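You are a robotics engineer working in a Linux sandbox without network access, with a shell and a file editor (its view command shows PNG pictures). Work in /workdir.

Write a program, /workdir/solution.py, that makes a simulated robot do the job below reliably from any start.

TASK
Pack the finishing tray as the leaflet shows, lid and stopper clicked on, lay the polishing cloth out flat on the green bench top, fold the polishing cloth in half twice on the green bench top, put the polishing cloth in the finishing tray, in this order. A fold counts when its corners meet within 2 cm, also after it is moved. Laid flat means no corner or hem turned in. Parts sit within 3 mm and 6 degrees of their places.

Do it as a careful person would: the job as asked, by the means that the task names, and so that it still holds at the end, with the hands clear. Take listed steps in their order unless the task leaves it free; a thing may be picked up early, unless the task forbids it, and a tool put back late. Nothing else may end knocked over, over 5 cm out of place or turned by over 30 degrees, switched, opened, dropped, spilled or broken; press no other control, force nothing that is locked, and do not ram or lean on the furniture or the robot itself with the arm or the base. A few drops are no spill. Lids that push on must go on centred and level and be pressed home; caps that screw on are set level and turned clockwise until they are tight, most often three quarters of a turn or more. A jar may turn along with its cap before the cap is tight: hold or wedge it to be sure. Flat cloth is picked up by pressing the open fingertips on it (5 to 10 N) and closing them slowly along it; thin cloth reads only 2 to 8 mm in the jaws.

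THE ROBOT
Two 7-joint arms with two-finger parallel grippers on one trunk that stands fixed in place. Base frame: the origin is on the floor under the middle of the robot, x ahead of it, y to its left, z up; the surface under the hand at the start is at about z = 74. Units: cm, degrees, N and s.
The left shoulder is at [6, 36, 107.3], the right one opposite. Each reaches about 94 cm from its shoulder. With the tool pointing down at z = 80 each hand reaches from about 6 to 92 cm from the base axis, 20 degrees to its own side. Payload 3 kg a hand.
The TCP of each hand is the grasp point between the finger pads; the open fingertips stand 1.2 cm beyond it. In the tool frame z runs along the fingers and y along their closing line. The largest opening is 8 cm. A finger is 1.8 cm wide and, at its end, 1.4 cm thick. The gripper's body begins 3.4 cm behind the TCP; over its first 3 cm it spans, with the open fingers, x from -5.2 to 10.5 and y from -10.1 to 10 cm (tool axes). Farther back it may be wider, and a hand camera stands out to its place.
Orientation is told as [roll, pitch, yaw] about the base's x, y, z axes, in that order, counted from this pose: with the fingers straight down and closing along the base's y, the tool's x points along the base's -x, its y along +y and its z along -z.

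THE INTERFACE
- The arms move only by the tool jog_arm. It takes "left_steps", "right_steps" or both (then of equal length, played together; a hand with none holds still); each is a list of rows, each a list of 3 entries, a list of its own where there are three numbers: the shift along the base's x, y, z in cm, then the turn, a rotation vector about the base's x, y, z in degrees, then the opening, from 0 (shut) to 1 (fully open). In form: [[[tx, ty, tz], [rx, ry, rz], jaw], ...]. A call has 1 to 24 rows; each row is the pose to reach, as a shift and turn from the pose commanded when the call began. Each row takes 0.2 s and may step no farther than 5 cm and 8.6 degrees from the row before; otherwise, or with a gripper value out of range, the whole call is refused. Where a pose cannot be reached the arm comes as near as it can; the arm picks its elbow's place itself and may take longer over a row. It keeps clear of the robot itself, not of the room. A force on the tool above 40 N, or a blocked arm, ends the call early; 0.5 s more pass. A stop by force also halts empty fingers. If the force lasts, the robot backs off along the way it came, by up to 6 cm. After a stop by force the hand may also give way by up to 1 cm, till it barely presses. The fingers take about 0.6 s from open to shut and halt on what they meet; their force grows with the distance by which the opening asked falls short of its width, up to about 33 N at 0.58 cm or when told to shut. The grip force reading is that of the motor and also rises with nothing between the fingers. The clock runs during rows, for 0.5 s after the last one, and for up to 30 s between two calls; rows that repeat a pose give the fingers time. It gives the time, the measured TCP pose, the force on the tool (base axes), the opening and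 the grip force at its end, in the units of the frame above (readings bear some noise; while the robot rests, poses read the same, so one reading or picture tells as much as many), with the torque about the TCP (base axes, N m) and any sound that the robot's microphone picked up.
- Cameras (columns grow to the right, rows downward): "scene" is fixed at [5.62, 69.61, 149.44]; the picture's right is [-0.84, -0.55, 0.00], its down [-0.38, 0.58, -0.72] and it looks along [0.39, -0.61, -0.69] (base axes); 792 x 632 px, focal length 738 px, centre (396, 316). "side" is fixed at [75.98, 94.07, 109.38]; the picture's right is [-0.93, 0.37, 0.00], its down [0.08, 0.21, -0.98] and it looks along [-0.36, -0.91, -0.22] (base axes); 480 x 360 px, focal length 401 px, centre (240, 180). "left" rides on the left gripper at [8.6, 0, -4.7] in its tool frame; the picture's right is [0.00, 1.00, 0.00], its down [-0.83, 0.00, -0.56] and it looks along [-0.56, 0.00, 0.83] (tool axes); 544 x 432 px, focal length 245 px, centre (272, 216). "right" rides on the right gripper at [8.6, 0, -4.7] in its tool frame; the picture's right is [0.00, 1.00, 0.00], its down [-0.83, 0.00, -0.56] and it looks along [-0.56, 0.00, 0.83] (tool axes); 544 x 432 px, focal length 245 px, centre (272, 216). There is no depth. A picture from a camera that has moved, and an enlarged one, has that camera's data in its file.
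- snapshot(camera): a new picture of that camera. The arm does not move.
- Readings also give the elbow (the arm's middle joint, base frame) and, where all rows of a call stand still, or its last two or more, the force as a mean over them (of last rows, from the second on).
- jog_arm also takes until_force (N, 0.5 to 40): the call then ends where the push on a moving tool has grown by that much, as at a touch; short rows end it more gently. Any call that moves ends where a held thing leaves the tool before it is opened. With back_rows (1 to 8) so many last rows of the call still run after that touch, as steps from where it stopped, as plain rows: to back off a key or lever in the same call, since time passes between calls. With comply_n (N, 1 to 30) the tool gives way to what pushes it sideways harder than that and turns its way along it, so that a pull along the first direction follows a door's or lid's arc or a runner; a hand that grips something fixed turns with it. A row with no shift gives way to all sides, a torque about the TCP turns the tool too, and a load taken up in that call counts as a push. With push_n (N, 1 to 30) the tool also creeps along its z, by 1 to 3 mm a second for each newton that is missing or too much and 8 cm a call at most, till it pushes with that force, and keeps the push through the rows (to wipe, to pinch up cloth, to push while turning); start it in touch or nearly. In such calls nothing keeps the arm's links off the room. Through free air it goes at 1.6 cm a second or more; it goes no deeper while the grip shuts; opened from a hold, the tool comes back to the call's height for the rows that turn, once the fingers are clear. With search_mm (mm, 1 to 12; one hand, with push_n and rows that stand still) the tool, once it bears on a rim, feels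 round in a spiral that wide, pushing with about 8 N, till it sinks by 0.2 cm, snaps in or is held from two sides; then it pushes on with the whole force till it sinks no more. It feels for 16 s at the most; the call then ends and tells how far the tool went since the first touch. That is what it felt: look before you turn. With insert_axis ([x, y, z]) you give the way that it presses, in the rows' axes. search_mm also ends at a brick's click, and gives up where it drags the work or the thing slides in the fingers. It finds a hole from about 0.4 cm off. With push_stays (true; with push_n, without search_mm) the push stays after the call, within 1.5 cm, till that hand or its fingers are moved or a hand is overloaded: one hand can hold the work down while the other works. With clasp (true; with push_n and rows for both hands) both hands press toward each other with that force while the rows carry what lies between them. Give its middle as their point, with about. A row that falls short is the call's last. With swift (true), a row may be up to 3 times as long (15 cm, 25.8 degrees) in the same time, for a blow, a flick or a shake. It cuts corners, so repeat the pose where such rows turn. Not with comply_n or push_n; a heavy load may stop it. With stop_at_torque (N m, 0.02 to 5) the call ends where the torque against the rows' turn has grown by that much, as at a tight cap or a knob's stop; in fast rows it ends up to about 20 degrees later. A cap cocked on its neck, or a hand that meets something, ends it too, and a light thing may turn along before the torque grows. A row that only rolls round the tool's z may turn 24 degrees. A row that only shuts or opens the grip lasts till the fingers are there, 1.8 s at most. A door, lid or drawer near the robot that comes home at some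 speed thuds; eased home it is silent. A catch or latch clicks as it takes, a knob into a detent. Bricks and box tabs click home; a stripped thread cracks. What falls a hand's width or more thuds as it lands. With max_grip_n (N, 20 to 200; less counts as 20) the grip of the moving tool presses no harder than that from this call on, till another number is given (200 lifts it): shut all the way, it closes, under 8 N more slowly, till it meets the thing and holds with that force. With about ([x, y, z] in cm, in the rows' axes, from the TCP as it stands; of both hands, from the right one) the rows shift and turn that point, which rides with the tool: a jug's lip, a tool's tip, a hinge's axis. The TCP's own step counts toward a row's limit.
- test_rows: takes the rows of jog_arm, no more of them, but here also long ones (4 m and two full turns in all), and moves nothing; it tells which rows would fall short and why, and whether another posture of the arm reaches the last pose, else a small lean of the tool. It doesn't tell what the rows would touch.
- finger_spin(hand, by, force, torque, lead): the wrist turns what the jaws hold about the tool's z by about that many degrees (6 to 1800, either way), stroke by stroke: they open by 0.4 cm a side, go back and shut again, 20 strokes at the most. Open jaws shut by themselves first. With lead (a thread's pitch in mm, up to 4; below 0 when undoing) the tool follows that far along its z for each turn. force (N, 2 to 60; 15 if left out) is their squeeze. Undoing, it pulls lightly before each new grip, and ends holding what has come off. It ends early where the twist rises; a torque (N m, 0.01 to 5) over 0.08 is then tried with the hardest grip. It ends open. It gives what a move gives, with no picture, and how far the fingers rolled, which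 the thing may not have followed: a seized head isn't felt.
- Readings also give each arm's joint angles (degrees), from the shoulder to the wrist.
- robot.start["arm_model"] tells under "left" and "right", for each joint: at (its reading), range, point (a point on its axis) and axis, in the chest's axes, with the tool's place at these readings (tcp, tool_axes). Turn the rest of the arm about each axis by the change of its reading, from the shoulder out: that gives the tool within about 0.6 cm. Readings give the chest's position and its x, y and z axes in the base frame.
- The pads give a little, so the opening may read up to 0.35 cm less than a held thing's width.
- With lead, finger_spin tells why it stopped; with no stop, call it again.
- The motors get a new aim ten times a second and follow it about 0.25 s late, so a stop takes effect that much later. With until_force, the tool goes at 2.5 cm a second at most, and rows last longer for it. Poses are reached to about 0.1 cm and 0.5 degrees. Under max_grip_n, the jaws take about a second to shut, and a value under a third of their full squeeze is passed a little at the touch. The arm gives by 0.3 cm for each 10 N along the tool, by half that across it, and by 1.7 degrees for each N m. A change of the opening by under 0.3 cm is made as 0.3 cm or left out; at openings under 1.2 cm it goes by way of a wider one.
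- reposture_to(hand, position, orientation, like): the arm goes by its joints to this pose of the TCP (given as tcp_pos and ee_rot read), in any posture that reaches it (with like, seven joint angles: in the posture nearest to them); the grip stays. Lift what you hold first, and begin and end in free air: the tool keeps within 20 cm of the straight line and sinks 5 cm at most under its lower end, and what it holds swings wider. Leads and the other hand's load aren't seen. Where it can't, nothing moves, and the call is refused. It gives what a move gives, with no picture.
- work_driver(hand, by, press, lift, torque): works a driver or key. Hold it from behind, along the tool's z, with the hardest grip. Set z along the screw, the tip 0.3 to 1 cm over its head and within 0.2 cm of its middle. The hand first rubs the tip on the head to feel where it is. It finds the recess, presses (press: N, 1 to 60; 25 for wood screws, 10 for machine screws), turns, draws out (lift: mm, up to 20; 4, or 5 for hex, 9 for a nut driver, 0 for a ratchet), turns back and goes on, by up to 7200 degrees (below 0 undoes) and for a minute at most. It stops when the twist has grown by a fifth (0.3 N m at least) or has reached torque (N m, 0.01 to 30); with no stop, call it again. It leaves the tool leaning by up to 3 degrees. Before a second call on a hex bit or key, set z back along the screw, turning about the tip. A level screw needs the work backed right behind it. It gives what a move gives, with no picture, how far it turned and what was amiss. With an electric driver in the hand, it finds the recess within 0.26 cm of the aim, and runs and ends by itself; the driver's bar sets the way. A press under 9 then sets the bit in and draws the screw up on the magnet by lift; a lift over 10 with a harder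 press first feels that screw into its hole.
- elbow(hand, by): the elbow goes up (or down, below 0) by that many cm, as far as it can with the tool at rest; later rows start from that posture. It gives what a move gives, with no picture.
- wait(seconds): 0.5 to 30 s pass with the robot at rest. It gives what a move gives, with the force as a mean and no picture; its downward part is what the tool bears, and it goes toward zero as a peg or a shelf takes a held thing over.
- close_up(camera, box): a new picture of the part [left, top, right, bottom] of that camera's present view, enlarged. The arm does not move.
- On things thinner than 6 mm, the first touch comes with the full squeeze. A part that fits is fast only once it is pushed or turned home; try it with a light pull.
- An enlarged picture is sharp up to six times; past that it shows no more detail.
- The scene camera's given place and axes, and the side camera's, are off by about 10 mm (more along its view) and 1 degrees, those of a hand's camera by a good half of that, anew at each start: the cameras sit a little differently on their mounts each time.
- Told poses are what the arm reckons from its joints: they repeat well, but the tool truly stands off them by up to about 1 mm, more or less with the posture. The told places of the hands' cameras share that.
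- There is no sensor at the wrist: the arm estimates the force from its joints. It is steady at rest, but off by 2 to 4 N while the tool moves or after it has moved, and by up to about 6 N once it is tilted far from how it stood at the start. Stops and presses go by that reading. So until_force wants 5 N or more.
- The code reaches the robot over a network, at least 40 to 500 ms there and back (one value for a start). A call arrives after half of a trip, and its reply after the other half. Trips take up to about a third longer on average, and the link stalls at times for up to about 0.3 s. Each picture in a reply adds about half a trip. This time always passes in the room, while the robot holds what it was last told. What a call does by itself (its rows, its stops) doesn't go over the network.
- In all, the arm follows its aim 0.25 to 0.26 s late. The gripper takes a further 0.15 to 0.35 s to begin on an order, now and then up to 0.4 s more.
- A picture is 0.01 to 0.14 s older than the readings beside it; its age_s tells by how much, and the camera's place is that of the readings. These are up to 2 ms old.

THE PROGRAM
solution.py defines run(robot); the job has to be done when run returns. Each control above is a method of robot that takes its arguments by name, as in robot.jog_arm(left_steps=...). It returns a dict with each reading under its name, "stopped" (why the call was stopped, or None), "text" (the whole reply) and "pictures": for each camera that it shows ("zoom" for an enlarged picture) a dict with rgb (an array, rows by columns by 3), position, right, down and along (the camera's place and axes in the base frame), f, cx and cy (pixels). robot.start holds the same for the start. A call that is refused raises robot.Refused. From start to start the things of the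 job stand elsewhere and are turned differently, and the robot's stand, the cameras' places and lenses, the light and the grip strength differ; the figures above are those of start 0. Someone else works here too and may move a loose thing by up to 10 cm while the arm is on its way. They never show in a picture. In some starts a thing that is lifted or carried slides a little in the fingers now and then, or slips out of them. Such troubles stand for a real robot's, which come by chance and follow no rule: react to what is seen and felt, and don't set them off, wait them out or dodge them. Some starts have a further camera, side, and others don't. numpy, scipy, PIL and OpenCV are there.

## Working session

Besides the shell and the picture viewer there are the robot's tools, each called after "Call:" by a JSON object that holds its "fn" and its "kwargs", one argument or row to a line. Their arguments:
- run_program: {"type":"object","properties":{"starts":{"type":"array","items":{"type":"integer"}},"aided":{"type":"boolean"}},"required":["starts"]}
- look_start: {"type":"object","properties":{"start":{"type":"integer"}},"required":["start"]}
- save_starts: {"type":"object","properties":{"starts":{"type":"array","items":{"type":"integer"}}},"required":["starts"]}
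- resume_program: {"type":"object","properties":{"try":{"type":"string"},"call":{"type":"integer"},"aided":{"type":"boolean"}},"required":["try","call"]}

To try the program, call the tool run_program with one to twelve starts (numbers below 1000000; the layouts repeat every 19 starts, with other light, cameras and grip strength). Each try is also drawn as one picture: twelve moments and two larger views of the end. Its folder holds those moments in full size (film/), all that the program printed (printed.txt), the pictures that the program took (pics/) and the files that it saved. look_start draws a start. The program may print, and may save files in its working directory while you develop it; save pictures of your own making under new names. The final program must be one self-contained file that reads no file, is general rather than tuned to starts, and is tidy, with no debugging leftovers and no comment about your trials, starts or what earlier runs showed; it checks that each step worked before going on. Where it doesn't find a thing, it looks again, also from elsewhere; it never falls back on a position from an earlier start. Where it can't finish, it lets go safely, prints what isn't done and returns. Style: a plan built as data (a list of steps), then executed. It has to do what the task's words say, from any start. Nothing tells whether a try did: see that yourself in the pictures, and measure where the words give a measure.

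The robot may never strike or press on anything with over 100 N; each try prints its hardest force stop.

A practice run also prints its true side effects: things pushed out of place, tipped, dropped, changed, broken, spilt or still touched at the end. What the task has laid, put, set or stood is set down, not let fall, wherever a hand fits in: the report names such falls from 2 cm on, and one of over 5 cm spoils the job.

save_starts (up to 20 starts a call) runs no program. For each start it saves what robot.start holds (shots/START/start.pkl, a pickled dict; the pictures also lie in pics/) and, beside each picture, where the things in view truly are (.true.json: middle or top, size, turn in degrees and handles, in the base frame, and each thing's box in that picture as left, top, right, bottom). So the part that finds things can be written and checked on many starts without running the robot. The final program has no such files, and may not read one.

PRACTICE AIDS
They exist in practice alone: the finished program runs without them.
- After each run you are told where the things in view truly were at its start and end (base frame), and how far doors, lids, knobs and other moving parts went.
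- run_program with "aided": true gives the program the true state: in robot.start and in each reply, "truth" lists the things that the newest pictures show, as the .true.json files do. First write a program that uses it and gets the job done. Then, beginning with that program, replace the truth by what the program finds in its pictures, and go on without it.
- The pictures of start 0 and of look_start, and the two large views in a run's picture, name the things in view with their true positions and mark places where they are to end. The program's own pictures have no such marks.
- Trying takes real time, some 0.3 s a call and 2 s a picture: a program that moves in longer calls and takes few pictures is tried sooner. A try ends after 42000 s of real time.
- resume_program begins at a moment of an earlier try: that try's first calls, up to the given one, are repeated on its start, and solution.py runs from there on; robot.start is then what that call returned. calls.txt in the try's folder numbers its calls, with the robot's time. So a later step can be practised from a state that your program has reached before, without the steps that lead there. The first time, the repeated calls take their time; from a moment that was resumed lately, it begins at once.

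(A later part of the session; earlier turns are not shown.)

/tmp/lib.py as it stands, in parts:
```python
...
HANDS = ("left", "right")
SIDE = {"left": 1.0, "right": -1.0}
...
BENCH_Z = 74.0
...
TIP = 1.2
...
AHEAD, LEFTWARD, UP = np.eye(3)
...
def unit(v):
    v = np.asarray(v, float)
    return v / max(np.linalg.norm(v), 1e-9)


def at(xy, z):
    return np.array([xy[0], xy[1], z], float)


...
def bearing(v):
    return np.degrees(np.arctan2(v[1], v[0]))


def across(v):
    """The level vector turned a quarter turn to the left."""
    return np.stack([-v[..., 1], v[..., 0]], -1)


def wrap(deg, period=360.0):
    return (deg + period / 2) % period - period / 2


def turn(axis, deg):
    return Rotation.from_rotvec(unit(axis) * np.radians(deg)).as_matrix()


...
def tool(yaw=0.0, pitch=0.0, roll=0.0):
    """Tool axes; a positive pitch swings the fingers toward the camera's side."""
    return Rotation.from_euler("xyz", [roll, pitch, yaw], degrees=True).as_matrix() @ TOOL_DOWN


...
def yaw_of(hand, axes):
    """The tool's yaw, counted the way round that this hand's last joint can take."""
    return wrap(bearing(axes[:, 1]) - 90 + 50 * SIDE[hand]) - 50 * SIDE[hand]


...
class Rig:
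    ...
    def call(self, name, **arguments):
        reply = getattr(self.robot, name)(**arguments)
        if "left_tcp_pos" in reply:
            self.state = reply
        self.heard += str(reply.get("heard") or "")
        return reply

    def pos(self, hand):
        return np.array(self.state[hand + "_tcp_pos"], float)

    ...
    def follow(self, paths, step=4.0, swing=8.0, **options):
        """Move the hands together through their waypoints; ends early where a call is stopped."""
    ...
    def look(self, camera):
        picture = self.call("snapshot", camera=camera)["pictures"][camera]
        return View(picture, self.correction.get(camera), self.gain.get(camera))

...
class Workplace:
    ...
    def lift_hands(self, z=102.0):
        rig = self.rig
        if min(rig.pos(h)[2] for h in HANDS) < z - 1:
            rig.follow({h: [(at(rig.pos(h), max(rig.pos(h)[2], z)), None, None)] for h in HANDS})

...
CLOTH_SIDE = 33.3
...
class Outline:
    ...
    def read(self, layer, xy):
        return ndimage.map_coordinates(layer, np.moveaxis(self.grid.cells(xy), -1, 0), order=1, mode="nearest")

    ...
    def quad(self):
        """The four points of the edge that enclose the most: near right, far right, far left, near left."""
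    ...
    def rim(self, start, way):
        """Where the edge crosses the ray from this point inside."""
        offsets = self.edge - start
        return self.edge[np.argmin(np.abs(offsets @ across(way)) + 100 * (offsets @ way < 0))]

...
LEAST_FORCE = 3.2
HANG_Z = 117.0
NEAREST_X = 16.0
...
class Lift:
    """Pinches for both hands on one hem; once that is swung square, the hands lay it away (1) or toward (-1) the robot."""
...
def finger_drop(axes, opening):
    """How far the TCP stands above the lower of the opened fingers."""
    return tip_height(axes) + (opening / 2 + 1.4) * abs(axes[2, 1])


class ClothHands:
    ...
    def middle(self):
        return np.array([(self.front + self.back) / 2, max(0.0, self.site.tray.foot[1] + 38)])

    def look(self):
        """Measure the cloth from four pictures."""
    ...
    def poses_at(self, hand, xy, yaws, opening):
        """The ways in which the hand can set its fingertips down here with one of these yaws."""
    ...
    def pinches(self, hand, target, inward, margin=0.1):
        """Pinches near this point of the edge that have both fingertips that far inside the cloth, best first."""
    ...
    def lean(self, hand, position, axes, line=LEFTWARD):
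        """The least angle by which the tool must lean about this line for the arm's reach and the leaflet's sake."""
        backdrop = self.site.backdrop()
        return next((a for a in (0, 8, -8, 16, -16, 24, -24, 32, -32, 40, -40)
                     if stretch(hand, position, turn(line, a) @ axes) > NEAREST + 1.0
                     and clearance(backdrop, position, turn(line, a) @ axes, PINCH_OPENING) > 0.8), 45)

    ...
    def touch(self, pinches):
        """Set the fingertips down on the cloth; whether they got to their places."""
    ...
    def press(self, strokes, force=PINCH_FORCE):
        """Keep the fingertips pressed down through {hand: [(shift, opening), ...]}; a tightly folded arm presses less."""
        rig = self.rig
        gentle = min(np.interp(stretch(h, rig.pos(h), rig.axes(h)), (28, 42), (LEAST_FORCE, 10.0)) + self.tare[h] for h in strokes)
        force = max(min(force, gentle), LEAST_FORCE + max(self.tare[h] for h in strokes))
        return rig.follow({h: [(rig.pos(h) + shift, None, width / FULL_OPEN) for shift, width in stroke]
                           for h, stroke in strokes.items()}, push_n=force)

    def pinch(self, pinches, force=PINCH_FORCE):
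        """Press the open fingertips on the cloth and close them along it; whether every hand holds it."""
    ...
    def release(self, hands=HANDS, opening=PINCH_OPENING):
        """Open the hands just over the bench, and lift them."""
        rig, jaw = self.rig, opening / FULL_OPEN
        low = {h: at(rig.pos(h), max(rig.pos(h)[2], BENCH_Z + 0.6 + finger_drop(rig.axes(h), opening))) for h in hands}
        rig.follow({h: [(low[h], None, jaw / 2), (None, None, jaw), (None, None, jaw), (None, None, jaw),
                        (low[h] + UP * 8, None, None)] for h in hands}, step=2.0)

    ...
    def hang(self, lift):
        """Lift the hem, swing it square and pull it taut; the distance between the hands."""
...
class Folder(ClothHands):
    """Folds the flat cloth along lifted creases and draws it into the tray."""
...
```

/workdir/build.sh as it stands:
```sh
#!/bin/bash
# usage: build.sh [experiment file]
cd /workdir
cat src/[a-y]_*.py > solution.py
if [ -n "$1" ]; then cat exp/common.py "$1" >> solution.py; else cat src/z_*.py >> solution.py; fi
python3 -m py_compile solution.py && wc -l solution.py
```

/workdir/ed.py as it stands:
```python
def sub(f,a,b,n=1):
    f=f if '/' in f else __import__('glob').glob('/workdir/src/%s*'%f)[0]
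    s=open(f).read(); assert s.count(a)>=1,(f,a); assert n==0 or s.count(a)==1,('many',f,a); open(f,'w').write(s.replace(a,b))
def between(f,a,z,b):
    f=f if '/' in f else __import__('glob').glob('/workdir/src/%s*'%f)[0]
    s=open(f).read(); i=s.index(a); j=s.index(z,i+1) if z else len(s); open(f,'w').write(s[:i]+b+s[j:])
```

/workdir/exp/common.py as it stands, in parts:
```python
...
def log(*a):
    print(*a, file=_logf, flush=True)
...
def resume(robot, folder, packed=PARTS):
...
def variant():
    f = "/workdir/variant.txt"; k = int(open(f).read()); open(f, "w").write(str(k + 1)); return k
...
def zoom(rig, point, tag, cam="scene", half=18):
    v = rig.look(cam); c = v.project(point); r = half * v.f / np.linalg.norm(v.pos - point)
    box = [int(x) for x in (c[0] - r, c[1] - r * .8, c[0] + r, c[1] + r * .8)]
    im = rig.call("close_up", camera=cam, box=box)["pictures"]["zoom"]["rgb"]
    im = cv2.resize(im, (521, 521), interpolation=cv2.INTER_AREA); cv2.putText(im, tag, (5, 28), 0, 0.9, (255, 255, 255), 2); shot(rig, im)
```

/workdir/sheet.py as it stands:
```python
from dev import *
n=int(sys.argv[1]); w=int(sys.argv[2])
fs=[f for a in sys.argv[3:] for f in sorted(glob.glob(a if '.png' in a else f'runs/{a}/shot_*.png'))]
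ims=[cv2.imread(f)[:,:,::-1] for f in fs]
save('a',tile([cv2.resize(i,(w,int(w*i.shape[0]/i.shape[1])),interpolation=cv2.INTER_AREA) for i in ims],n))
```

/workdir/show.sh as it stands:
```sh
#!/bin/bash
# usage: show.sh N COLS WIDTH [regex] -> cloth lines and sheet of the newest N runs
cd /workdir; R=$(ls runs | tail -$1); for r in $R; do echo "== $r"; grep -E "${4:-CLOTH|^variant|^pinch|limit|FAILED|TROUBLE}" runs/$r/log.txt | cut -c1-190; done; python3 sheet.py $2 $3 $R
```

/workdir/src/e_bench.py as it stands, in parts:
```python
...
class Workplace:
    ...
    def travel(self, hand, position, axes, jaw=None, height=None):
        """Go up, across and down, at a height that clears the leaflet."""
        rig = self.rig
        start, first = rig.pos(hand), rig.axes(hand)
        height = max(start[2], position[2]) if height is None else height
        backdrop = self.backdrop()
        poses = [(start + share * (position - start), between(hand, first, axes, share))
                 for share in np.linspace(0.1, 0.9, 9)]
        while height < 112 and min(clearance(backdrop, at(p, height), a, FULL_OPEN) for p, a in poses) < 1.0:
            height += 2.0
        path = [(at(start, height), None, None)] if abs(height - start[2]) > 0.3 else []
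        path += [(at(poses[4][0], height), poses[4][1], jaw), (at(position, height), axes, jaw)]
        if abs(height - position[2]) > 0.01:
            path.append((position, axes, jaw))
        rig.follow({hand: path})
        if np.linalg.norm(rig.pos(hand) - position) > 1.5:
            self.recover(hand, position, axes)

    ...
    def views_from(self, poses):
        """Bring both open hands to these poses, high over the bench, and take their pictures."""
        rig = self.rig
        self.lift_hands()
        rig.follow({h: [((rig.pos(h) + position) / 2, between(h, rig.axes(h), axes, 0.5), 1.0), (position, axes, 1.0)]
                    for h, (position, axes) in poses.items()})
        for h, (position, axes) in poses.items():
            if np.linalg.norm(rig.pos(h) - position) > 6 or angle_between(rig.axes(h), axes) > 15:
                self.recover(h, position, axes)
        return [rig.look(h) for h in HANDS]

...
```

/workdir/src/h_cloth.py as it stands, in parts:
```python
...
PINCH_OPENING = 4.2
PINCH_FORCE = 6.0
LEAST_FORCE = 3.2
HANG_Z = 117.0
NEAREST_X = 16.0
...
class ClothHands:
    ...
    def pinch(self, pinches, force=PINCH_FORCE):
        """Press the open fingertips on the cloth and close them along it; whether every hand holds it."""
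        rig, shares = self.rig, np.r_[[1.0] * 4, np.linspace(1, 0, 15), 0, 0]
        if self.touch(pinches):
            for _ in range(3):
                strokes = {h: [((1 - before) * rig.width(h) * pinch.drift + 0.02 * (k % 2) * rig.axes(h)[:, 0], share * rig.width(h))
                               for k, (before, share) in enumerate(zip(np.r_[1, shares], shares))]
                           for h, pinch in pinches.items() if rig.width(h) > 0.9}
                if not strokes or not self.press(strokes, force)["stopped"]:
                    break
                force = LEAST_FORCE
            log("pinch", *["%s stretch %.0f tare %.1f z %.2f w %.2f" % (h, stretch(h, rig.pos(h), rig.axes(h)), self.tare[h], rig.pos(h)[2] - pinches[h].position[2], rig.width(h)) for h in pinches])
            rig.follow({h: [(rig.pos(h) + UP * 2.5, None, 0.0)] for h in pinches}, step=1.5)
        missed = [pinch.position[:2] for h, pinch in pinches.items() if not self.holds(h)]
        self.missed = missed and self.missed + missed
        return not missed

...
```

View /workdir/v/a.png

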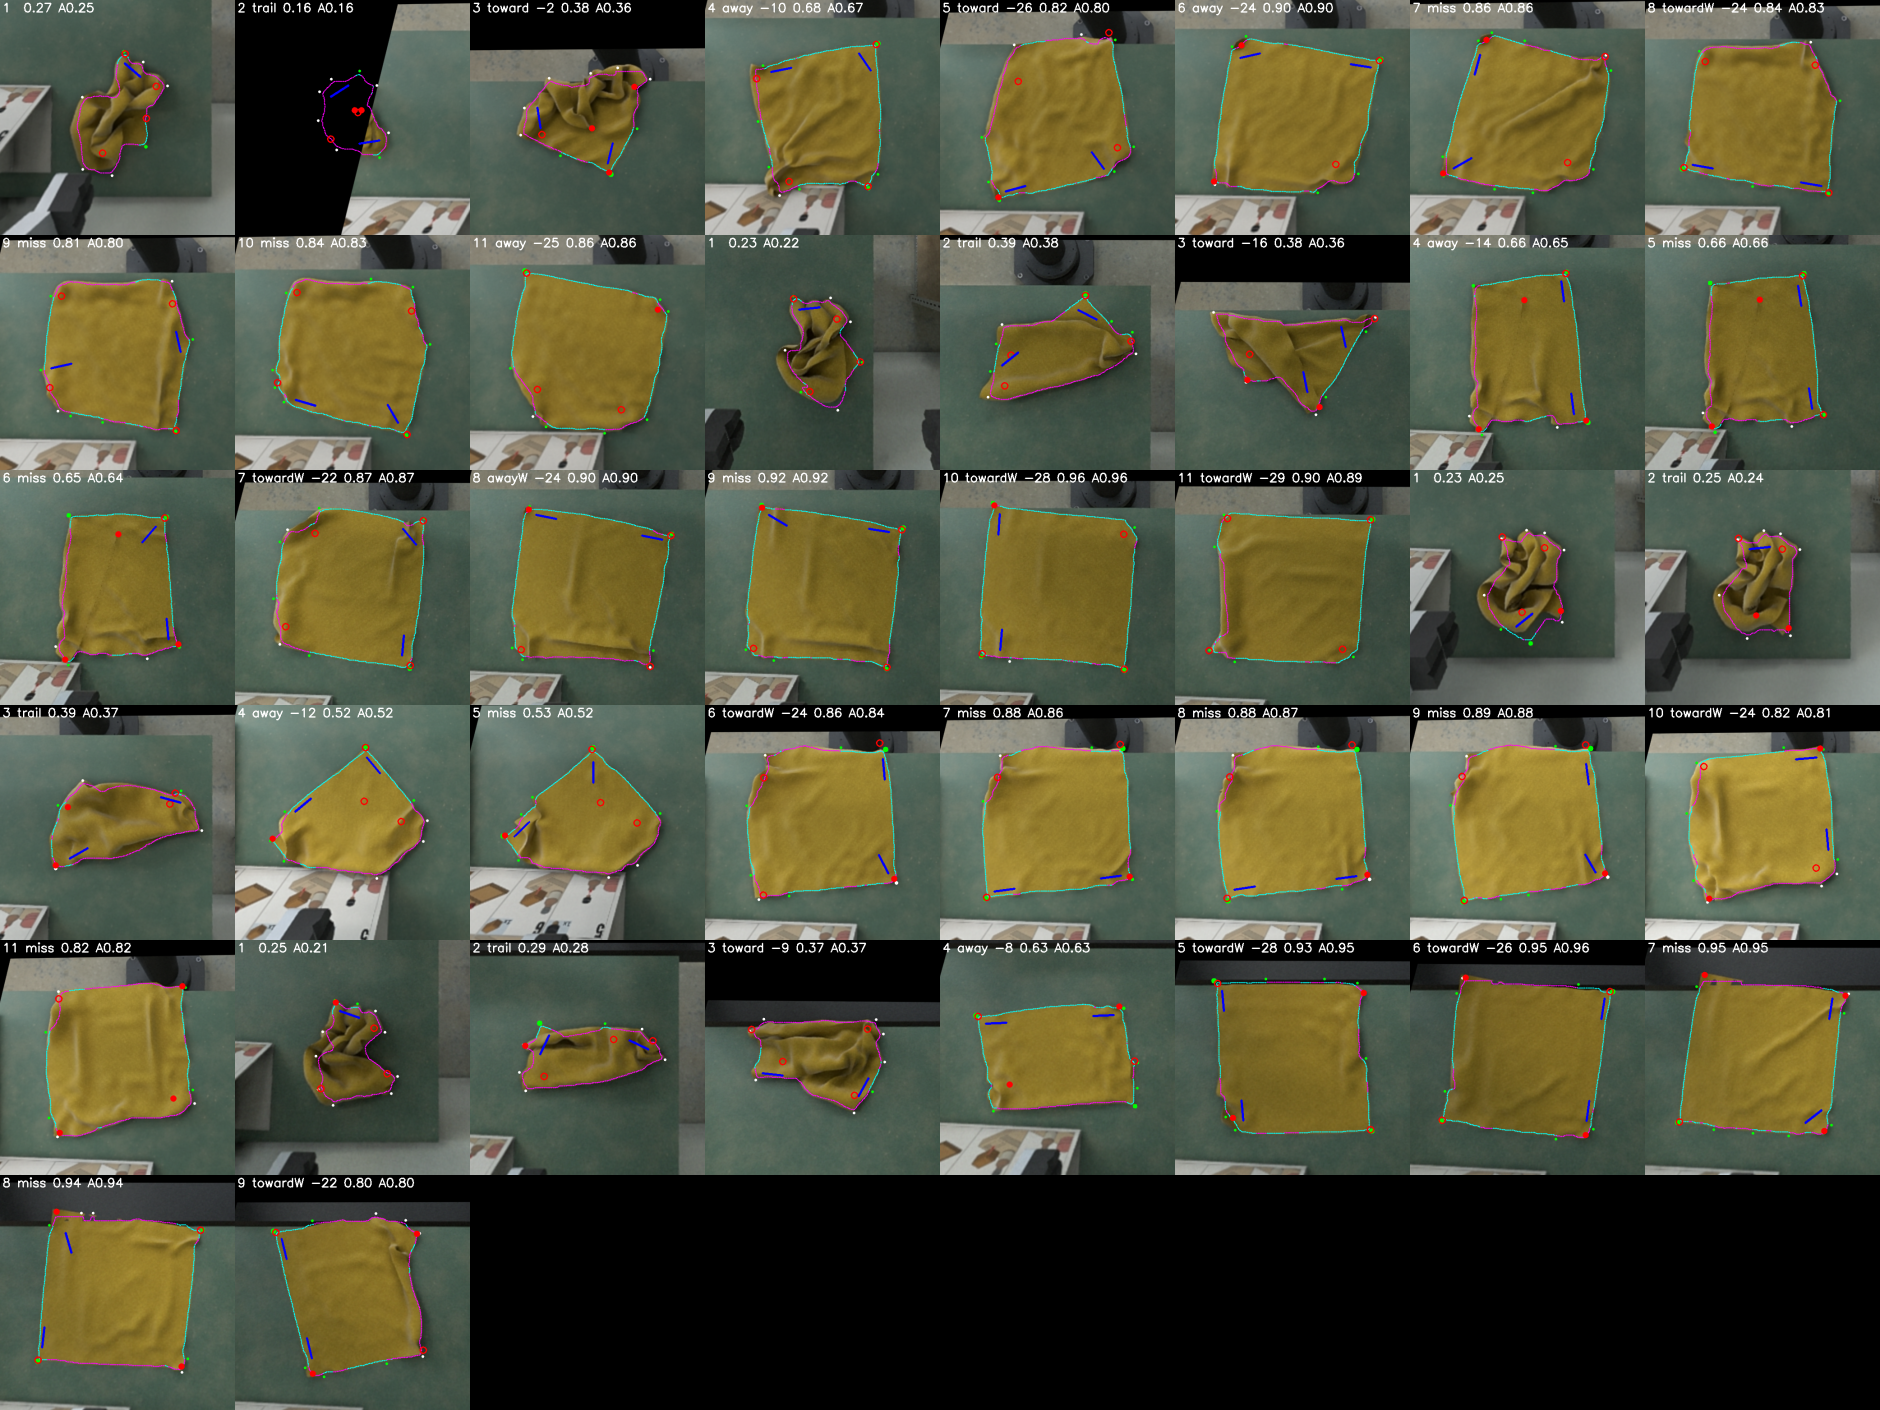

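```bash
cd /workdir && for r in 0 14 3 7; do echo == $r; sed -n '/PACKED/,$p' runs/067_start$r/log.txt | grep -E "^pinch|^move|hang|^poses|CLOTH.*look" | sed -E 's/array//g; s/\(\[ *-?0\. *, *-?0\. *, *-1\. *\]\)/V/g; s/stretch/s/g; s/tare/t/g; s/ +/ /g; s/[][()]//g; s/.left.,/L/; s/.right.,/R/; s/(look[0-9]+).*/\1/' | cut -c1-130 | sed -n '/look4/,$p'; done
```

```text
== 0
CLOTH #247 look4
poses L 37.4, 8.9, 75.3, -56, V, R 39.1, -9.6, 75.3, 12, V
pinch left s 34 t -0.4 z 0.07 w 0.20 right s 35 t 0.0 z 0.06 w 0.16
move toward -26
CLOTH #256 hang gap 18.9 43.0,12.3,41.2 42.8,-7.2,33.4 47.7,-11.3,9.1 52.2,9.7,16.6 | pairs 21.0 22.7 top 42.9 open 0.13
CLOTH #268 look5
poses L 53.4, 7.4, 75.3, -53, V, R  59.6, -10.8, 75.3, 14, V
pinch left s 48 t 0.3 z 0.11 w 0.20 right s 52 t 1.1 z 0.03 w 0.24
move away -24
CLOTH #278 hang gap 18.9 43.3,17.6,14.8 41.0,-10.6,15.5 47.0,-10.3,38.6 45.9,12.9,36.9 | pairs 22.7 23.3 top 43.4 open 0.15
CLOTH #291 look6
poses L 35.8, 18.7, 75.6, -9, -0.49, 0.08, -0.87, R 33.5, -5.9, 75.3, 13, V
pinch left s 38 t 0.1 z 0.05 w 0.20 right s 34 t 1.5 z 0.06 w 0.00
move miss
CLOTH #305 look7
poses L 35.6, -6.2, 75.3, -105, V, R 57.4, -9.5, 75.3, 30, V
pinch left s 44 t 0.4 z 0.12 w 0.80 right s 50 t -0.3 z 0.10 w 0.24
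move towardW -24
CLOTH #314 hang gap 21.9 49.3,13.2,12.2 43.9,11.2,36.4 45.6,-12.3,39.1 46.5,-14.5,17.4 | pairs 21.8 23.7 top 43.2 open 0.13
CLOTH #326 look8
poses L 59.7, 11.1, 75.3, -10, V, R  55.8, -12.9, 75.3, -10, V
pinch left s 52 t 1.5 z 0.10 w 0.00 right s 48 t 1.2 z 0.05 w 0.16
move miss
CLOTH #340 look9
poses L 42.9, 13.8, 75.3, -78, V, R  48.2, -12.2, 75.3, 12, V
pinch left s 36 t 0.3 z 0.10 w 0.00 right s 41 t 1.1 z 0.06 w 0.20
move miss
CLOTH #354 look10
poses L 59.5, 9.1, 75.3, -60, V, R  57.1, -10.2, 75.3, -15, V
pinch left s 52 t 0.1 z 0.07 w 0.20 right s 50 t 0.7 z 0.05 w 0.20
move away -25
CLOTH #364 hang gap 19.0 46.6,10.4,39.2 42.7,14.1,17.4 42.4,-14.5,12.9 46.0,-11.2,36.5 | pairs 21.8 22.5 top 43.0 open 0.15
CLOTH #377 look11
== 14
CLOTH #228 look4
poses L 72.2, 11.9, 75.3, -82, V, R 47.3, 9.7, 75.3, 98, V
pinch left s 63 t 0.6 z 0.07 w 0.16 right s 54 t 0.6 z 0.05 w 0.16
move miss
CLOTH #242 look5
poses L 71.7, 12.7, 75.3, -82, V, R 49. , 10.3, 75.5, 98, -0.04, 0.26, -0.97
pinch left s 62 t 1.5 z 0.08 w 0.66 right s 53 t 1.5 z 0.15 w 0.74
move miss
CLOTH #256 look6
poses L 71.2, 13.4, 75.3, -84, V, R 50.2, 9.3, 75.5, 51,  0.16, 0.2 , -0.97
pinch left s 61 t 1.0 z 0.04 w 0.23 right s 52 t 1.5 z 0.03 w 0.20
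move towardW -22
CLOTH #265 hang gap 21.6 54.5,11.6,41.0 59.9,12.3,13.5 58.7,-18.9,17.4 57.0,-11.3,38.5 | pairs 22.5 23.2 top 44.0 open 0.19
CLOTH #277 look7
poses L 43.4, 11.4, 75.3, -51, V, R 67.5, 10. , 75.5, 84,  0.03, 0.26, -0.97
pinch left s 38 t -0.5 z 0.08 w 0.23 right s 66 t 1.5 z 0.04 w 0.20
move awayW -24
CLOTH #286 hang gap 23.4 60.3,14.1,41.6 59.0,-13.1,39.6 53.2,-12.9,14.4 56.8,13.5,18.5 | pairs 23.4 25.9 top 43.9 open 0.14
CLOTH #299 look8
poses L 48.3, 14.2, 75.3, -11, V, R 43.7, -9.3, 75.3, -11, V
pinch left s 40 t 1.5 z 0.11 w 0.74 right s 39 t 1.5 z 0.09 w 0.82
move miss
CLOTH #313 look9
poses L 46.6, 12. , 75.3, -9, V, R  44.3, -10.4, 75.3, -32, V
pinch left s 40 t -0.5 z 0.07 w 0.23 right s 39 t 0.2 z 0.59 w 0.20
move towardW -28
CLOTH #322 hang gap 21.2 60.4,16.3,13.5 58.1,-15.0,14.1 54.6,-11.0,38.4 56.4,10.3,38.6 | pairs 21.4 24.9 top 43.0 open 0.15
CLOTH #336 look10
poses L  41.3, -13.5, 75.3, -94, V, R  66.9, -13. , 75.3, 86, V
pinch left s 53 t 0.9 z 0.06 w 0.16 right s 57 t 0.8 z 0.07 w 0.20
move towardW -29
CLOTH #345 hang gap 25.0 55.5,-14.8,18.1 53.4,-12.8,40.4 54.6,14.0,41.7 55.8,6.0,12.2 | pairs 21.6 22.5 top 43.6 open 0.17
CLOTH #359 look11
== 3
CLOTH #245 look4
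poses L 47.1, 5. , 75.3, -51, V, R  55.9, -10.6, 75.5, 39,  0.2 , 0.16, -0.97
pinch left s 44 t 0.4 z 0.08 w 0.59 right s 45 t 0.5 z 0.15 w 0.55
move miss
CLOTH #259 look5
poses L 48.3, 1.3, 75.3, -90, V, R  60.9, -14.5, 75.3, 45, V
pinch left s 47 t 0.2 z 0.07 w 0.18 right s 51 t 1.5 z 0.04 w 0.20
move towardW -24
CLOTH #268 hang gap 20.5 52.8,-13.6,15.7 54.6,14.8,17.8 49.6,11.4,39.5 51.8,-10.6,37.5 | pairs 22.0 22.2 top 44.0 open 0.16
CLOTH #280 look6
poses L 57.3, 14.5, 75.3, -63, V, R 36.2, 14.5, 75.6, 95,  0.04, -0.5 , -0.87
pinch left s 48 t 0.0 z 0.09 w 0.25 right s 60 t -0.5 z 0.06 w 0.20
move miss
CLOTH #300 look7
poses L 60.2, 13.2, 75.3, 7, V, R  63.1, -10.4, 75.3, 7, V
pinch left s 51 t -0.4 z 0.09 w 0.20 right s 55 t 1.3 z 0.05 w 0.19
move miss
CLOTH #314 look8
poses L 60.4, 13.9, 75.3, 8, V, R 62.8, -8.7, 75.3, 8, V
pinch left s 51 t 1.4 z 0.06 w 0.20 right s 55 t 0.7 z 0.03 w 0.00
move miss
CLOTH #328 look9
poses L 57.4, 16.2, 75.6, -60, -0.25, 0.43, -0.87, R 37.6, 15.5, 75.5, 97,  0.03, -0.26, -0.97
pinch left s 56 t 0.9 z 0.02 w 0.19 right s 57 t 0.8 z 0.03 w 0.19
move towardW -24
CLOTH #337 hang gap 19.4 50.4,14.3,15.7 49.0,11.9,40.9 49.9,-8.1,35.3 54.1,-13.5,13.9 | pairs 20.8 22.5 top 43.6 open 0.18
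CLOTH #353 look10
poses L 51.8, 14.8, 75.3, -84, V, R 33.8, 10.1, 75.5, 6,  0.26, 0.03, -0.97
pinch left s 43 t 0.5 z 0.03 w 0.00 right s 44 t -0.6 z 0.05 w 0.21
move miss
CLOTH #367 look11
== 7
CLOTH #239 look4
poses L 32.4, 8.3, 75.5, 3, -0.26, -0.01, -0.97, R  34.1, -15.5, 75.6, 3, -0.5 , -0.03, -0.87
pinch left s 35 t 0.8 z 0.13 w 0.21 right s 37 t 0.9 z 0.08 w 0.78
move towardW -28
CLOTH #249 hang gap 22.7 37.6,16.5,15.0 34.6,12.0,37.7 34.5,-10.9,39.9 42.3,-11.9,15.8 | pairs 23.0 23.3 top 42.9 open 0.17
CLOTH #263 look5
poses L  21. , -15.3, 75.3, -85, V, R  45.3, -11. , 75.3, 95, V
pinch left s 46 t 0.6 z 0.08 w 0.19 right s 39 t 0.3 z 0.06 w 0.44
move towardW -26
CLOTH #272 hang gap 22.9 34.8,-14.7,16.8 39.2,9.0,12.4 33.8,12.4,41.8 32.9,-14.1,39.6 | pairs 22.9 24.5 top 43.3 open 0.18
CLOTH #286 look6
poses L 44.2, 12.5, 75.3, -98, V, R 21.6, 15.8, 75.3, 82, V
pinch left s 38 t -0.5 z 0.07 w 0.78 right s 47 t -1.5 z 0.12 w 0.65
move miss
CLOTH #301 look7
poses L 45.4, 10.9, 75.3, -143, V, R 21.5, 14.7, 75.3, 82, V
pinch left s 40 t -1.1 z 0.08 w 0.71 right s 46 t -0.6 z 0.11 w 0.61
move miss
CLOTH #315 look8
poses L  21.1, -10.4, 75.3, -73, V, R  42.1, -15.9, 75.5, 84,  0.02, 0.26, -0.97
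pinch left s 42 t 0.1 z 0.08 w 0.38 right s 32 t 0.4 z 0.08 w 0.21
move towardW -22
CLOTH #325 hang gap 20.8 35.9,-11.6,38.8 40.5,-12.7,13.1 38.5,14.2,14.9 35.0,11.9,35.7 | pairs 21.2 23.7 top 43.0 open 0.18
CLOTH #340 look9
poses L  22.5, -14.2, 75.3, -77, V, R 44.4, -8.6, 75.3, 103, V
pinch left s 45 t -1.2 z 0.07 w 0.19 right s 40 t 0.6 z 0.06 w 0.21
move miss
```

```bash
cd /workdir && tail -22 runs/067_start7/log.txt | cut -c1-230; grep -n "view_tray" runs/067_start7/log.txt; for r in 0 14 3 7; do sed -n '/PACKED/,$p' runs/067_start$r/log.txt | grep stopped | grep -v TOUCH | cut -c1-250; done; grep -B2 "look10" runs/067_start14/log.txt | cut -c1-60
```

```text
#332  t=731 (9s) l [19.99, 11.81, 75.58] [-2, -7, -157] w4.58 F[-0.4, -1.8, 5.7] e27 r [20.1, -11.9, 75.55] [1, 9, 1] w4.64 F[-1.6, -0.2, -0.2] e-11  
#333  t=734 (6s) l [21.09, 10.36, 83.38] [-3, -7, -157] w4.24 F[-2.6, 2.0, 1.3] e10 r [21.11, -10.63, 83.57] [1, 9, 1] w4.35 F[0.2, -1.9, 0.9] e5  
#334  t=736 (4s) l [21.08, 10.36, 102.04] [-3, -7, -157] w4.24 F[-1.9, -0.5, -1.6] e19 r [21.1, -10.58, 101.86] [1, 9, 1] w4.35 F[-1.4, 0.1, 1.4] e16  
#335  t=741 (8s) l [42.74, 17.98, 111.47] [0, 21, 0] w7.96 F[-0.8, 1.3, 0.2] e7 r [42.75, -18.01, 111.59] [0, 21, 0] w8.00 F[-1.7, 1.0, 2.2] e17  
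#338  t=743 (3s) l [30.78, 18.04, 112.61] [0, -2, 0] w7.96 F[0.1, 2.4, 2.8] e17 r [30.76, -17.94, 112.49] [0, -2, 0] w8.00 F[-0.1, -0.2, 1.1] e19  
CLOTH #340 look9 towardW -22 A0.80 slack 5.2 ext [30.6 33.2] 18.8,-16.1,0.1 50.1,-7.9,2.1 44.9,16.6,0.1 19.1,15.2,1.6 | pairs 25.1 25.9 top 3.6 open 0.80
poses [('left', array([ 22.5, -14.2,  75.3]), -77, array([ 0.,  0., -1.])), ('right', array([44.4, -8.6, 75.3]), 103, array([ 0.,  0., -1.]))]
#341  t=750 (12s) l [22.43, -14.27, 85.07] [0, 0, -77] w4.16 F[-1.6, -0.3, -0.7] e-10 r [44.38, -8.63, 84.99] [0, 0, 104] w4.20 F[-1.1, 0.1, 0.2] e26  
#342 elbow t=751 (2s) l [22.42, -14.23, 85.06] [0, 0, -77] w4.16 F[-1.3, 1.5, -0.8] e-7  
#343  t=753 (4s) l [22.52, -14.26, 76.69] [0, 0, -77] w4.16 F[0.9, 0.8, -1.2] e-11 r [44.43, -8.59, 76.89] [0, 0, 103] w4.20 F[-0.9, -1.2, 0.6] e26  
#344  t=754 (4s) l [22.42, -14.25, 75.41] [0, 0, -76] w4.16 F[-1.1, 0.1, 0.8] e-13  
#345  t=756 (4s) r [44.34, -8.51, 75.36] [0, 0, 103] w4.20 F[-0.8, -2.0, 2.1] e26  
#346  t=771 (41s) l [22.46, -14.27, 75.37] [0, 0, -76] w0.19 F[-1.9, 1.6, 6.2] e-13 r [44.39, -8.54, 75.36] [0, 0, 103] w0.21 F[-0.8, -0.8, 7.0] e26  
pinch left stretch 45 tare -1.2 z 0.07 w 0.19 right stretch 40 tare 0.6 z 0.06 w 0.21
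#347  t=773 (5s) l [22.43, -14.25, 77.53] [0, 0, -76] w0.00 F[-2.3, 0.8, 0.2] e-12 r [44.39, -8.54, 77.7] [0, 0, 103] w0.21 F[-0.9, -0.9, -1.4] e26  
move miss
#348  t=776 (7s) l [22.44, -14.17, 85.62] [0, 0, -76] w4.20 F[0.0, -0.7, -0.2] e-11 r [44.39, -8.57, 85.67] [0, 0, 103] w4.20 F[-1.5, -0.7, 0.1] e25  
#349  t=777 (4s) l [22.48, -14.23, 101.94] [0, 0, -76] w4.20 F[-1.7, 0.5, -0.5] e-0 r [44.35, -8.5, 101.97] [0, 0, 103] w4.20 F[-1.3, -1.2, -0.5] e24  
#350  t=779 (3s) l [24.9, -8.46, 103.74] [1, 3, -63] w5.80 F[-9.9, 1.0, 4.5] e8 r [43.37, -10.44, 104.02] [2, 5, 81] w5.80 F[9.5, -0.7, -2.5] e25  
#351  t=780 (2s) l [24.94, -8.44, 103.76] [1, 3, -63] w8.00 F[-11.8, 0.0, 1.9] e8  
TROUBLE lay the cloth out flat the left hand cannot reach [ 38.  19. 112.]
DONE let go
16:view_tray [ 37.04 -43.08  74.  ] -0.0 0.53
39:view_tray [ 37.02 -43.07  74.  ] 0.0 0.50
69:view_tray [ 37.13 -43.19  74.  ] -1.5 0.49
105:view_tray [ 37.16 -43.19  74.  ] -1.5 0.47
134:view_tray [ 37.15 -43.19  74.  ] -1.5 0.47
#193  t=333 (24s) l [61.33, 22.19, 75.79] [0, 0, -40] w0.24 F[0.2, 0.3, 4.0] e18 stopped in row 17 (left hand): the held thing left the tool; the commanded  
#310  t=623 (19s) l [35.81, -6.36, 75.42] [1, 0, -105] w0.80 F[2.8, 0.2, 1.6] e7 r [57.25, -9.36, 75.4] [0, 0, 30] w0.24 F[-2.1, 0.6, 2.6] e6 stopped in row 17 (left hand): the held thing left the tool; the commanded  
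#247  t=517 (17s) l [71.54, 12.62, 75.38] [0, 0, -82] w0.66 F[-0.3, -0.4, 0.1] e10 r [49.2, 10.32, 75.64] [-1, -15, 99] w0.74 F[0.5, -1.6, 2.9] e-2 stopped in row 17 (left hand): the held thing left the tool; the commanded  
#304  t=652 (15s) l [48.24, 13.7, 75.41] [0, 0, -11] w0.74 F[0.6, -4.3, -1.3] e2 r [43.88, -8.92, 75.39] [0, 0, -11] w0.82 F[1.1, 1.9, 1.1] e2 stopped in row 16 (left hand): the held thing left the tool; the commanded  
#250  t=556 (16s) l [47.23, 4.85, 75.38] [0, 0, -50] w0.59 F[-0.6, 1.1, 1.1] e-4 r [56.16, -10.5, 75.64] [0, -15, 40] w0.55 F[-1.0, 0.3, 0.0] e4 stopped in row 17 (right hand): the held thing left the tool; the commanded 
#285  t=645 (12s) l [57.23, 14.43, 75.39] [0, 0, -63] w0.25 F[-0.6, -1.1, 0.0] e24 r [36.4, 14.37, 75.65] [0, 30, 94] w0.20 F[-1.5, -0.4, -0.2] e7 stopped in row 18 (right hand): the held thing left the tool; the commanded 
#245  t=516 (17s) l [32.48, 7.86, 75.62] [-1, 15, 3] w0.21 F[0.3, -5.8, 1.8] e-0 r [33.99, -15.07, 75.67] [1, 30, 3] w0.78 F[-1.6, 6.4, 2.2] e-12 stopped in row 17 (right hand): the held thing left the tool; the commanded 
#292  t=632 (15s) l [44.23, 12.41, 75.37] [0, 0, -99] w0.78 F[-0.7, 0.8, 1.1] e25 r [21.8, 15.84, 75.42] [0, 0, 82] w0.65 F[-1.5, -0.7, -0.3] e-13 stopped in row 16 (right hand): the held thing left the tool; the commanded 
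#306  t=666 (19s) l [45.37, 10.84, 75.38] [0, 0, -143] w0.71 F[-1.0, 1.9, -0.5] e29 r [21.51, 14.79, 75.41] [0, 0, 82] w0.61 F[-1.4, -1.1, 0.9] e16 stopped in row 17 (right hand): the held thing left the tool; the commanded 
#331  t=719 (1s) l [62.28, 18.03, 111.55] [0, 21, 0] w8.00 F
#334  t=722 (1s) l [46.82, 17.92, 112.61] [0, -2, 0] w8.00 F
CLOTH #336 look10 towardW -28 A0.96 slack 2.8 ext [33.1 33.4
```

```bash
cd /workdir && ls runs/067_start7/film; python3 -c "
import cv2,glob
f=sorted(glob.glob('runs/067_start7/film/*'))
im=cv2.imread('runs/067_start7/film.png'); print(im.shape); h=im.shape[0]
cv2.imwrite('v/a.png',cv2.resize(im[int(h*.55):],None,fx=.7,fy=.7,interpolation=cv2.INTER_AREA))"
```

```text
00_0s.png
01_38s.png
02_79s.png
03_107s.png
04_148s.png
05_194s.png
06_259s.png
07_324s.png
08_414s.png
09_522s.png
10_654s.png
11_780s.png
(1000, 1280, 3)
```

View /workdir/v/a.png

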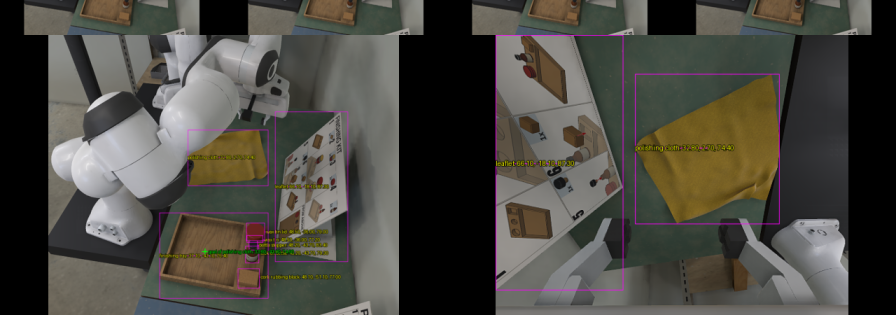

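```bash
cd /workdir && python3 - <<'EOF'
from ed import *
sub('e_','''        self.lift_hands()
        rig.follow({h: [((rig.pos(h) + position) / 2''','''        self.lift_hands()
        crowded = 20 - (rig.pos("left") - rig.pos("right"))[1]
        if crowded > 1:
            rig.follow({h: [(rig.pos(h) + LEFTWARD * SIDE[h] * crowded / 2, None, None)] for h in HANDS})
        rig.follow({h: [((rig.pos(h) + position) / 2''')
between('h_','''        rig, shares = self.rig, np.r_''','''            log("pinch"''','''        rig = self.rig
        if self.touch(pinches):
            for _ in range(3):
                widths = {h: rig.width(h) for h in pinches if rig.width(h) > 0.9}
                if not widths:
                    break
                shut = np.r_[[0.0] * 4, np.linspace(0, 1, int(min(widths.values()) / FINGER_STEP) + 1), 1, 1, 1]
                if not self.press({h: [(before * width * pinches[h].drift + 0.02 * (k % 2) * rig.axes(h)[:, 0], (1 - now) * width)
                                       for k, (before, now) in enumerate(zip(shut, shut[1:]))]
                                   for h, width in widths.items()}, force)["stopped"]:
                    break
                force = LEAST_FORCE
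''')
sub('h_','PINCH_FORCE = 6.0\n','PINCH_FORCE = 6.0\nFINGER_STEP = 0.34\n')
EOF
cat > exp/e1.py <<'EOF'
def final(self, side, way, overlap=0.5, lean=0, mode="drift", high=0.5, fwd=3.0, w=4.2):
    rig, o = self.rig, self.outline; q = o.quad()
    ends = {"right": (q[0], q[1]), "left": (q[2], q[3]), "near": (q[3], q[0]), "far": (q[1], q[2])}[side]
    inward = across(unit(ends[1] - ends[0]))
    if way > 0: ends = ends[::-1]
    line = unit(ends[0] - ends[1]); spin = wrap(90 - bearing(line)); pins = {}
    for h, c in zip(HANDS, ends):
        out = SIDE[h] * line
        spot = o.rim(c + inward * (overlap + w / 2) - 6 * out, out) - 1.0 * out
        yaws = [y for y in (bearing(out), bearing(-out)) if -185 < SIDE[h] * (yaw_of(h, tool(y)) + spin) < 50]
        p = min(self.poses_at(h, spot, yaws, w), key=lambda p: p.cost); p.inside = overlap + w; pins[h] = p
    if not self.pinch(pins): return self.release()
    lift = Lift(0, pins, spin, way, True); gap = self.hang(lift) + 0.5
    length = CLOTH_SIDE - overlap - w
    start = max(self.front - 4, NEAREST_X) if way > 0 else self.back - 1
    end = self.front + 1.5 + overlap + w if way < 0 else self.back - 8
    profile = [(start - way, HANG_Z - BENCH_Z - TIP), (start, length + 1), (start + 3 * way, length - 2),
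               (start + 10 * way, length - 7), (start + 18 * way, length - 14.5), (end - 6 * way, 6.0), (end - 2 * way, 2.0), (end, high)]
    paths = {h: [] for h in HANDS}
    for h in HANDS:
        upright = tool(yaw_of(h, rig.axes(h)))
        for k, (x, height) in enumerate(profile):
            position = np.array([x, self.middle[1] + SIDE[h] * gap / 2, BENCH_Z + TIP + height])
            axes = turn(LEFTWARD, -way * lean * min(1, (k - 3) / 2) if k > 3 and lean else self.lean(h, position, upright)) @ upright
            paths[h].append((position + UP * (finger_drop(axes, 0.3) - TIP), axes, None))
    rig.follow({h: paths[h][:1] for h in HANDS}, step=2.5); rig.call("wait", seconds=1.0)
    rig.follow({h: paths[h][1:] for h in HANDS}, step=2.0)
    zoom(rig, rig.pos("left") - [0, 8, 0], "down", "scene", 14)
    P = {h: paths[h][-1] for h in HANDS}; ws = np.r_[np.arange(0.6, w + 0.7, 0.5)]
    if mode == "drift":
        def pose(h, x, f): return (at(P[h][0] + AHEAD * way * (x / 2 + f), BENCH_Z + high + finger_drop(P[h][1], x)), None, x / 8)
        rig.follow({h: [pose(h, x, 0) for x in ws] + [pose(h, ws[-1], f) for f in np.linspace(0, fwd, 8)] for h in HANDS})
    else:
        self.tare = {h: float(np.clip(rig.force(h)[2], -1.5, 1.5)) for h in HANDS}
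        rig.follow({h: [(at(rig.pos(h), BENCH_Z + TIP + 0.15), None, None)] for h in HANDS}, step=0.3)
        W = np.r_[0, 0, 0, 0, ws, ws[-1], ws[-1]]
        self.press({h: [(AHEAD * way * a / 2 + 0.02 * (k % 2) * LEFTWARD, b) for k, (a, b) in enumerate(zip(W, W[1:]))] for h in HANDS}, LEAST_FORCE)
    zoom(rig, rig.pos("left") - [0, 8, 0], "open", "scene", 14)
    rig.follow({h: [(rig.pos(h) + UP * 8, None, None)] for h in HANDS}, step=1.5)
    self.where = self.middle
def run(robot):
    rig, site, pk = resume(robot, open("/workdir/folder.txt").read().strip())
    ch = Folder(site); ch.where = ch.middle; ch.look()
    V = eval(open("/workdir/variants.txt").read()); v = V[variant() % len(V)]; log("variant", v)
    final(ch, **v); ch.look()
EOF
echo 067_start14 > folder.txt; echo 0 > variant.txt
echo '[dict(side="right",way=-1,mode="press"), dict(side="right",way=-1,lean=30), dict(side="right",way=-1,lean=0,fwd=0.0)]' > variants.txt
./build.sh exp/e1.py
```

```text
2254 solution.py
```

Call:
{"fn": "resume_program", "kwargs": {
  "try": "067_start14",
  "call": 336,
  "aided": true
}}

```text
start 14: the program ran to its end; ended at 796 s after 35 calls; force stops 0; side effects: none; picture: runs/068_start14/film.png
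truly, at the start (base frame, cm): wax tin middle [45.1, 26.6, 76.0], turned 66.0 degrees; teak oil bottle middle [44.7, 0.8, 78.1], turned -115.0 degrees; cork rubbing block middle [47.2, 14.4, 75.8], turned -6.0 degrees; wax tin lid middle [64.7, 3.3, 74.6], turned -106.0 degrees; bottle stopper middle [54.8, 17.4, 75.2], turned 38.0 degrees; polishing cloth middle [71.0, 27.2, 76.1], its own corners [[65.1, 31.7, 74.1], [60.6, 22.1, 74.1], [81.2, 25.7, 74.3], [74.6, 36.9, 74.1]], 23% lying open; green bench top top [68.5, -10.0, 74.0], turned -90.0 degrees; finishing tray top [53.5, -43.0, 74.6], turned -90.0 degrees; finishing tray middle [57.0, -43.0, 75.4], turned -90.0 degrees; leaflet middle [87.3, -27.1, 87.3], turned -92.0 degrees
truly, at the end (base frame, cm): wax tin middle [68.2, -35.3, 77.2], turned 29.0 degrees; teak oil bottle middle [68.2, -43.3, 79.3], turned -149.0 degrees; cork rubbing block middle [68.1, -50.7, 77.0], turned 90.0 degrees; wax tin lid middle [68.2, -35.3, 79.0], turned -130.0 degrees; bottle stopper middle [68.2, -43.3, 83.4], turned 0.0 degrees; polishing cloth middle [54.6, -0.7, 74.3], its own corners [[69.1, -18.7, 74.1], [41.4, -12.1, 74.1], [41.2, 16.2, 74.1], [68.6, 12.1, 74.1]], 83% lying open; green bench top top [68.5, -10.0, 74.0], turned -90.0 degrees; finishing tray top [53.5, -43.0, 74.6], turned -90.0 degrees
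```

Call:
{"fn": "resume_program", "kwargs": {
  "try": "067_start14",
  "call": 336,
  "aided": true
}}

```text
start 14: the program ran to its end; ended at 793 s after 34 calls; force stops 0; side effects: none; picture: runs/069_start14/film.png
truly, at the start (base frame, cm): wax tin middle [45.1, 26.6, 76.0], turned 66.0 degrees; teak oil bottle middle [44.7, 0.8, 78.1], turned -115.0 degrees; cork rubbing block middle [47.2, 14.4, 75.8], turned -6.0 degrees; wax tin lid middle [64.7, 3.3, 74.6], turned -106.0 degrees; bottle stopper middle [54.8, 17.4, 75.2], turned 38.0 degrees; polishing cloth middle [71.0, 27.2, 76.1], its own corners [[65.1, 31.7, 74.1], [60.6, 22.1, 74.1], [81.2, 25.7, 74.3], [74.6, 36.9, 74.1]], 23% lying open; green bench top top [68.5, -10.0, 74.0], turned -90.0 degrees; finishing tray top [53.5, -43.0, 74.6], turned -90.0 degrees; finishing tray middle [57.0, -43.0, 75.4], turned -90.0 degrees; leaflet middle [87.3, -27.1, 87.3], turned -92.0 degrees
truly, at the end (base frame, cm): wax tin middle [68.2, -35.3, 77.2], turned 29.0 degrees; teak oil bottle middle [68.2, -43.3, 79.3], turned -149.0 degrees; cork rubbing block middle [68.1, -50.7, 77.0], turned 90.0 degrees; wax tin lid middle [68.2, -35.3, 79.0], turned -130.0 degrees; bottle stopper middle [68.2, -43.3, 83.4], turned 0.0 degrees; polishing cloth middle [53.5, 0.6, 74.2], its own corners [[71.0, -15.4, 74.1], [37.7, -15.7, 74.1], [37.2, 16.5, 74.0], [65.7, 14.5, 74.1]], 95% lying open; green bench top top [68.5, -10.0, 74.0], turned -90.0 degrees; finishing tray top [53.5, -43.0, 74.6], turned -90.0 degrees
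```

Call:
{"fn": "resume_program", "kwargs": {
  "try": "067_start14",
  "call": 336,
  "aided": true
}}

```text
start 14: the program ran to its end; ended at 792 s after 34 calls; force stops 0; side effects: none; picture: runs/070_start14/film.png
truly, at the start (base frame, cm): wax tin middle [45.1, 26.6, 76.0], turned 66.0 degrees; teak oil bottle middle [44.7, 0.8, 78.1], turned -115.0 degrees; cork rubbing block middle [47.2, 14.4, 75.8], turned -6.0 degrees; wax tin lid middle [64.7, 3.3, 74.6], turned -106.0 degrees; bottle stopper middle [54.8, 17.4, 75.2], turned 38.0 degrees; polishing cloth middle [71.0, 27.2, 76.1], its own corners [[65.1, 31.7, 74.1], [60.6, 22.1, 74.1], [81.2, 25.7, 74.3], [74.6, 36.9, 74.1]], 23% lying open; green bench top top [68.5, -10.0, 74.0], turned -90.0 degrees; finishing tray top [53.5, -43.0, 74.6], turned -90.0 degrees; finishing tray middle [57.0, -43.0, 75.4], turned -90.0 degrees; leaflet middle [87.3, -27.1, 87.3], turned -92.0 degrees
truly, at the end (base frame, cm): wax tin middle [68.2, -35.3, 77.2], turned 29.0 degrees; teak oil bottle middle [68.2, -43.3, 79.3], turned -149.0 degrees; cork rubbing block middle [68.1, -50.7, 77.0], turned 90.0 degrees; wax tin lid middle [68.2, -35.3, 79.0], turned -130.0 degrees; bottle stopper middle [68.2, -43.3, 83.4], turned 0.0 degrees; polishing cloth middle [55.1, 0.3, 74.2], its own corners [[71.9, -16.1, 74.1], [43.7, -14.1, 74.1], [39.6, 16.8, 74.1], [67.4, 13.9, 74.1]], 92% lying open; green bench top top [68.5, -10.0, 74.0], turned -90.0 degrees; finishing tray top [53.5, -43.0, 74.6], turned -90.0 degrees
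```

```bash
cd /workdir; ./show.sh 3 4 380
```

```text
== 068_start14
CLOTH #7 look1  A0.96 slack 2.5 ext [33.1 33.4] 73.3,14.3,0.1 69.9,-17.2,0.1 37.0,-14.5,0.8 43.4,14.2,0.1 | pairs 29.4 29.9 top 1.0 open 0.96
variant {'side': 'right', 'way': -1, 'mode': 'press'}
pinch left stretch 50 tare 0.0 z 0.07 w 0.20 right stretch 55 tare 1.5 z 0.04 w 0.20
CLOTH #17 hang gap 31.7 57.7,-16.4,14.2 55.7,-13.9,39.8 55.7,17.4,41.0 56.1,15.0,16.3 | pairs 24.8 25.8 top 43.2 open 0.07
CLOTH #35 look2  A0.83 slack 4.5 ext [29.9 33.4] 69.1,-18.7,0.1 41.4,-12.1,0.1 41.2,16.2,0.1 68.6,12.1,0.1 | pairs 27.7 28.3 top 2.0 open 0.83
== 069_start14
CLOTH #7 look1  A0.96 slack 2.5 ext [33.1 33.4] 73.3,14.3,0.1 69.9,-17.2,0.1 37.0,-14.5,0.8 43.4,14.2,0.1 | pairs 29.4 29.9 top 1.0 open 0.96
variant {'side': 'right', 'way': -1, 'lean': 30}
pinch left stretch 50 tare -0.4 z 0.06 w 0.20 right stretch 55 tare 1.5 z 0.04 w 0.20
CLOTH #17 hang gap 31.9 57.4,-17.3,13.1 54.9,-14.6,40.0 55.7,17.2,41.0 54.7,13.6,15.1 | pairs 26.2 27.2 top 43.0 open 0.07
CLOTH #34 look2  A0.96 slack 2.8 ext [33.  33.1] 71.0,-15.4,0.1 37.7,-15.7,0.1 37.2,16.5,0.0 65.7,14.5,0.1 | pairs 28.6 30.4 top 1.6 open 0.95
== 070_start14
CLOTH #7 look1  A0.96 slack 2.5 ext [33.1 33.4] 73.3,14.3,0.1 69.9,-17.2,0.1 37.0,-14.5,0.8 43.4,14.2,0.1 | pairs 29.4 29.9 top 1.0 open 0.96
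variant {'side': 'right', 'way': -1, 'lean': 0, 'fwd': 0.0}
pinch left stretch 50 tare -1.1 z 0.06 w 0.35 right stretch 55 tare 1.5 z 0.05 w 0.20
CLOTH #17 hang gap 31.3 56.8,-15.9,13.7 57.1,-15.6,39.2 55.6,16.8,41.1 56.7,15.4,16.6 | pairs 24.6 25.5 top 43.2 open 0.08
CLOTH #34 look2  A0.91 slack 3.7 ext [32.5 33.1] 71.9,-16.1,0.1 43.7,-14.1,0.1 39.6,16.8,0.1 67.4,13.9,0.1 | pairs 28.0 28.3 top 2.5 open 0.92
```

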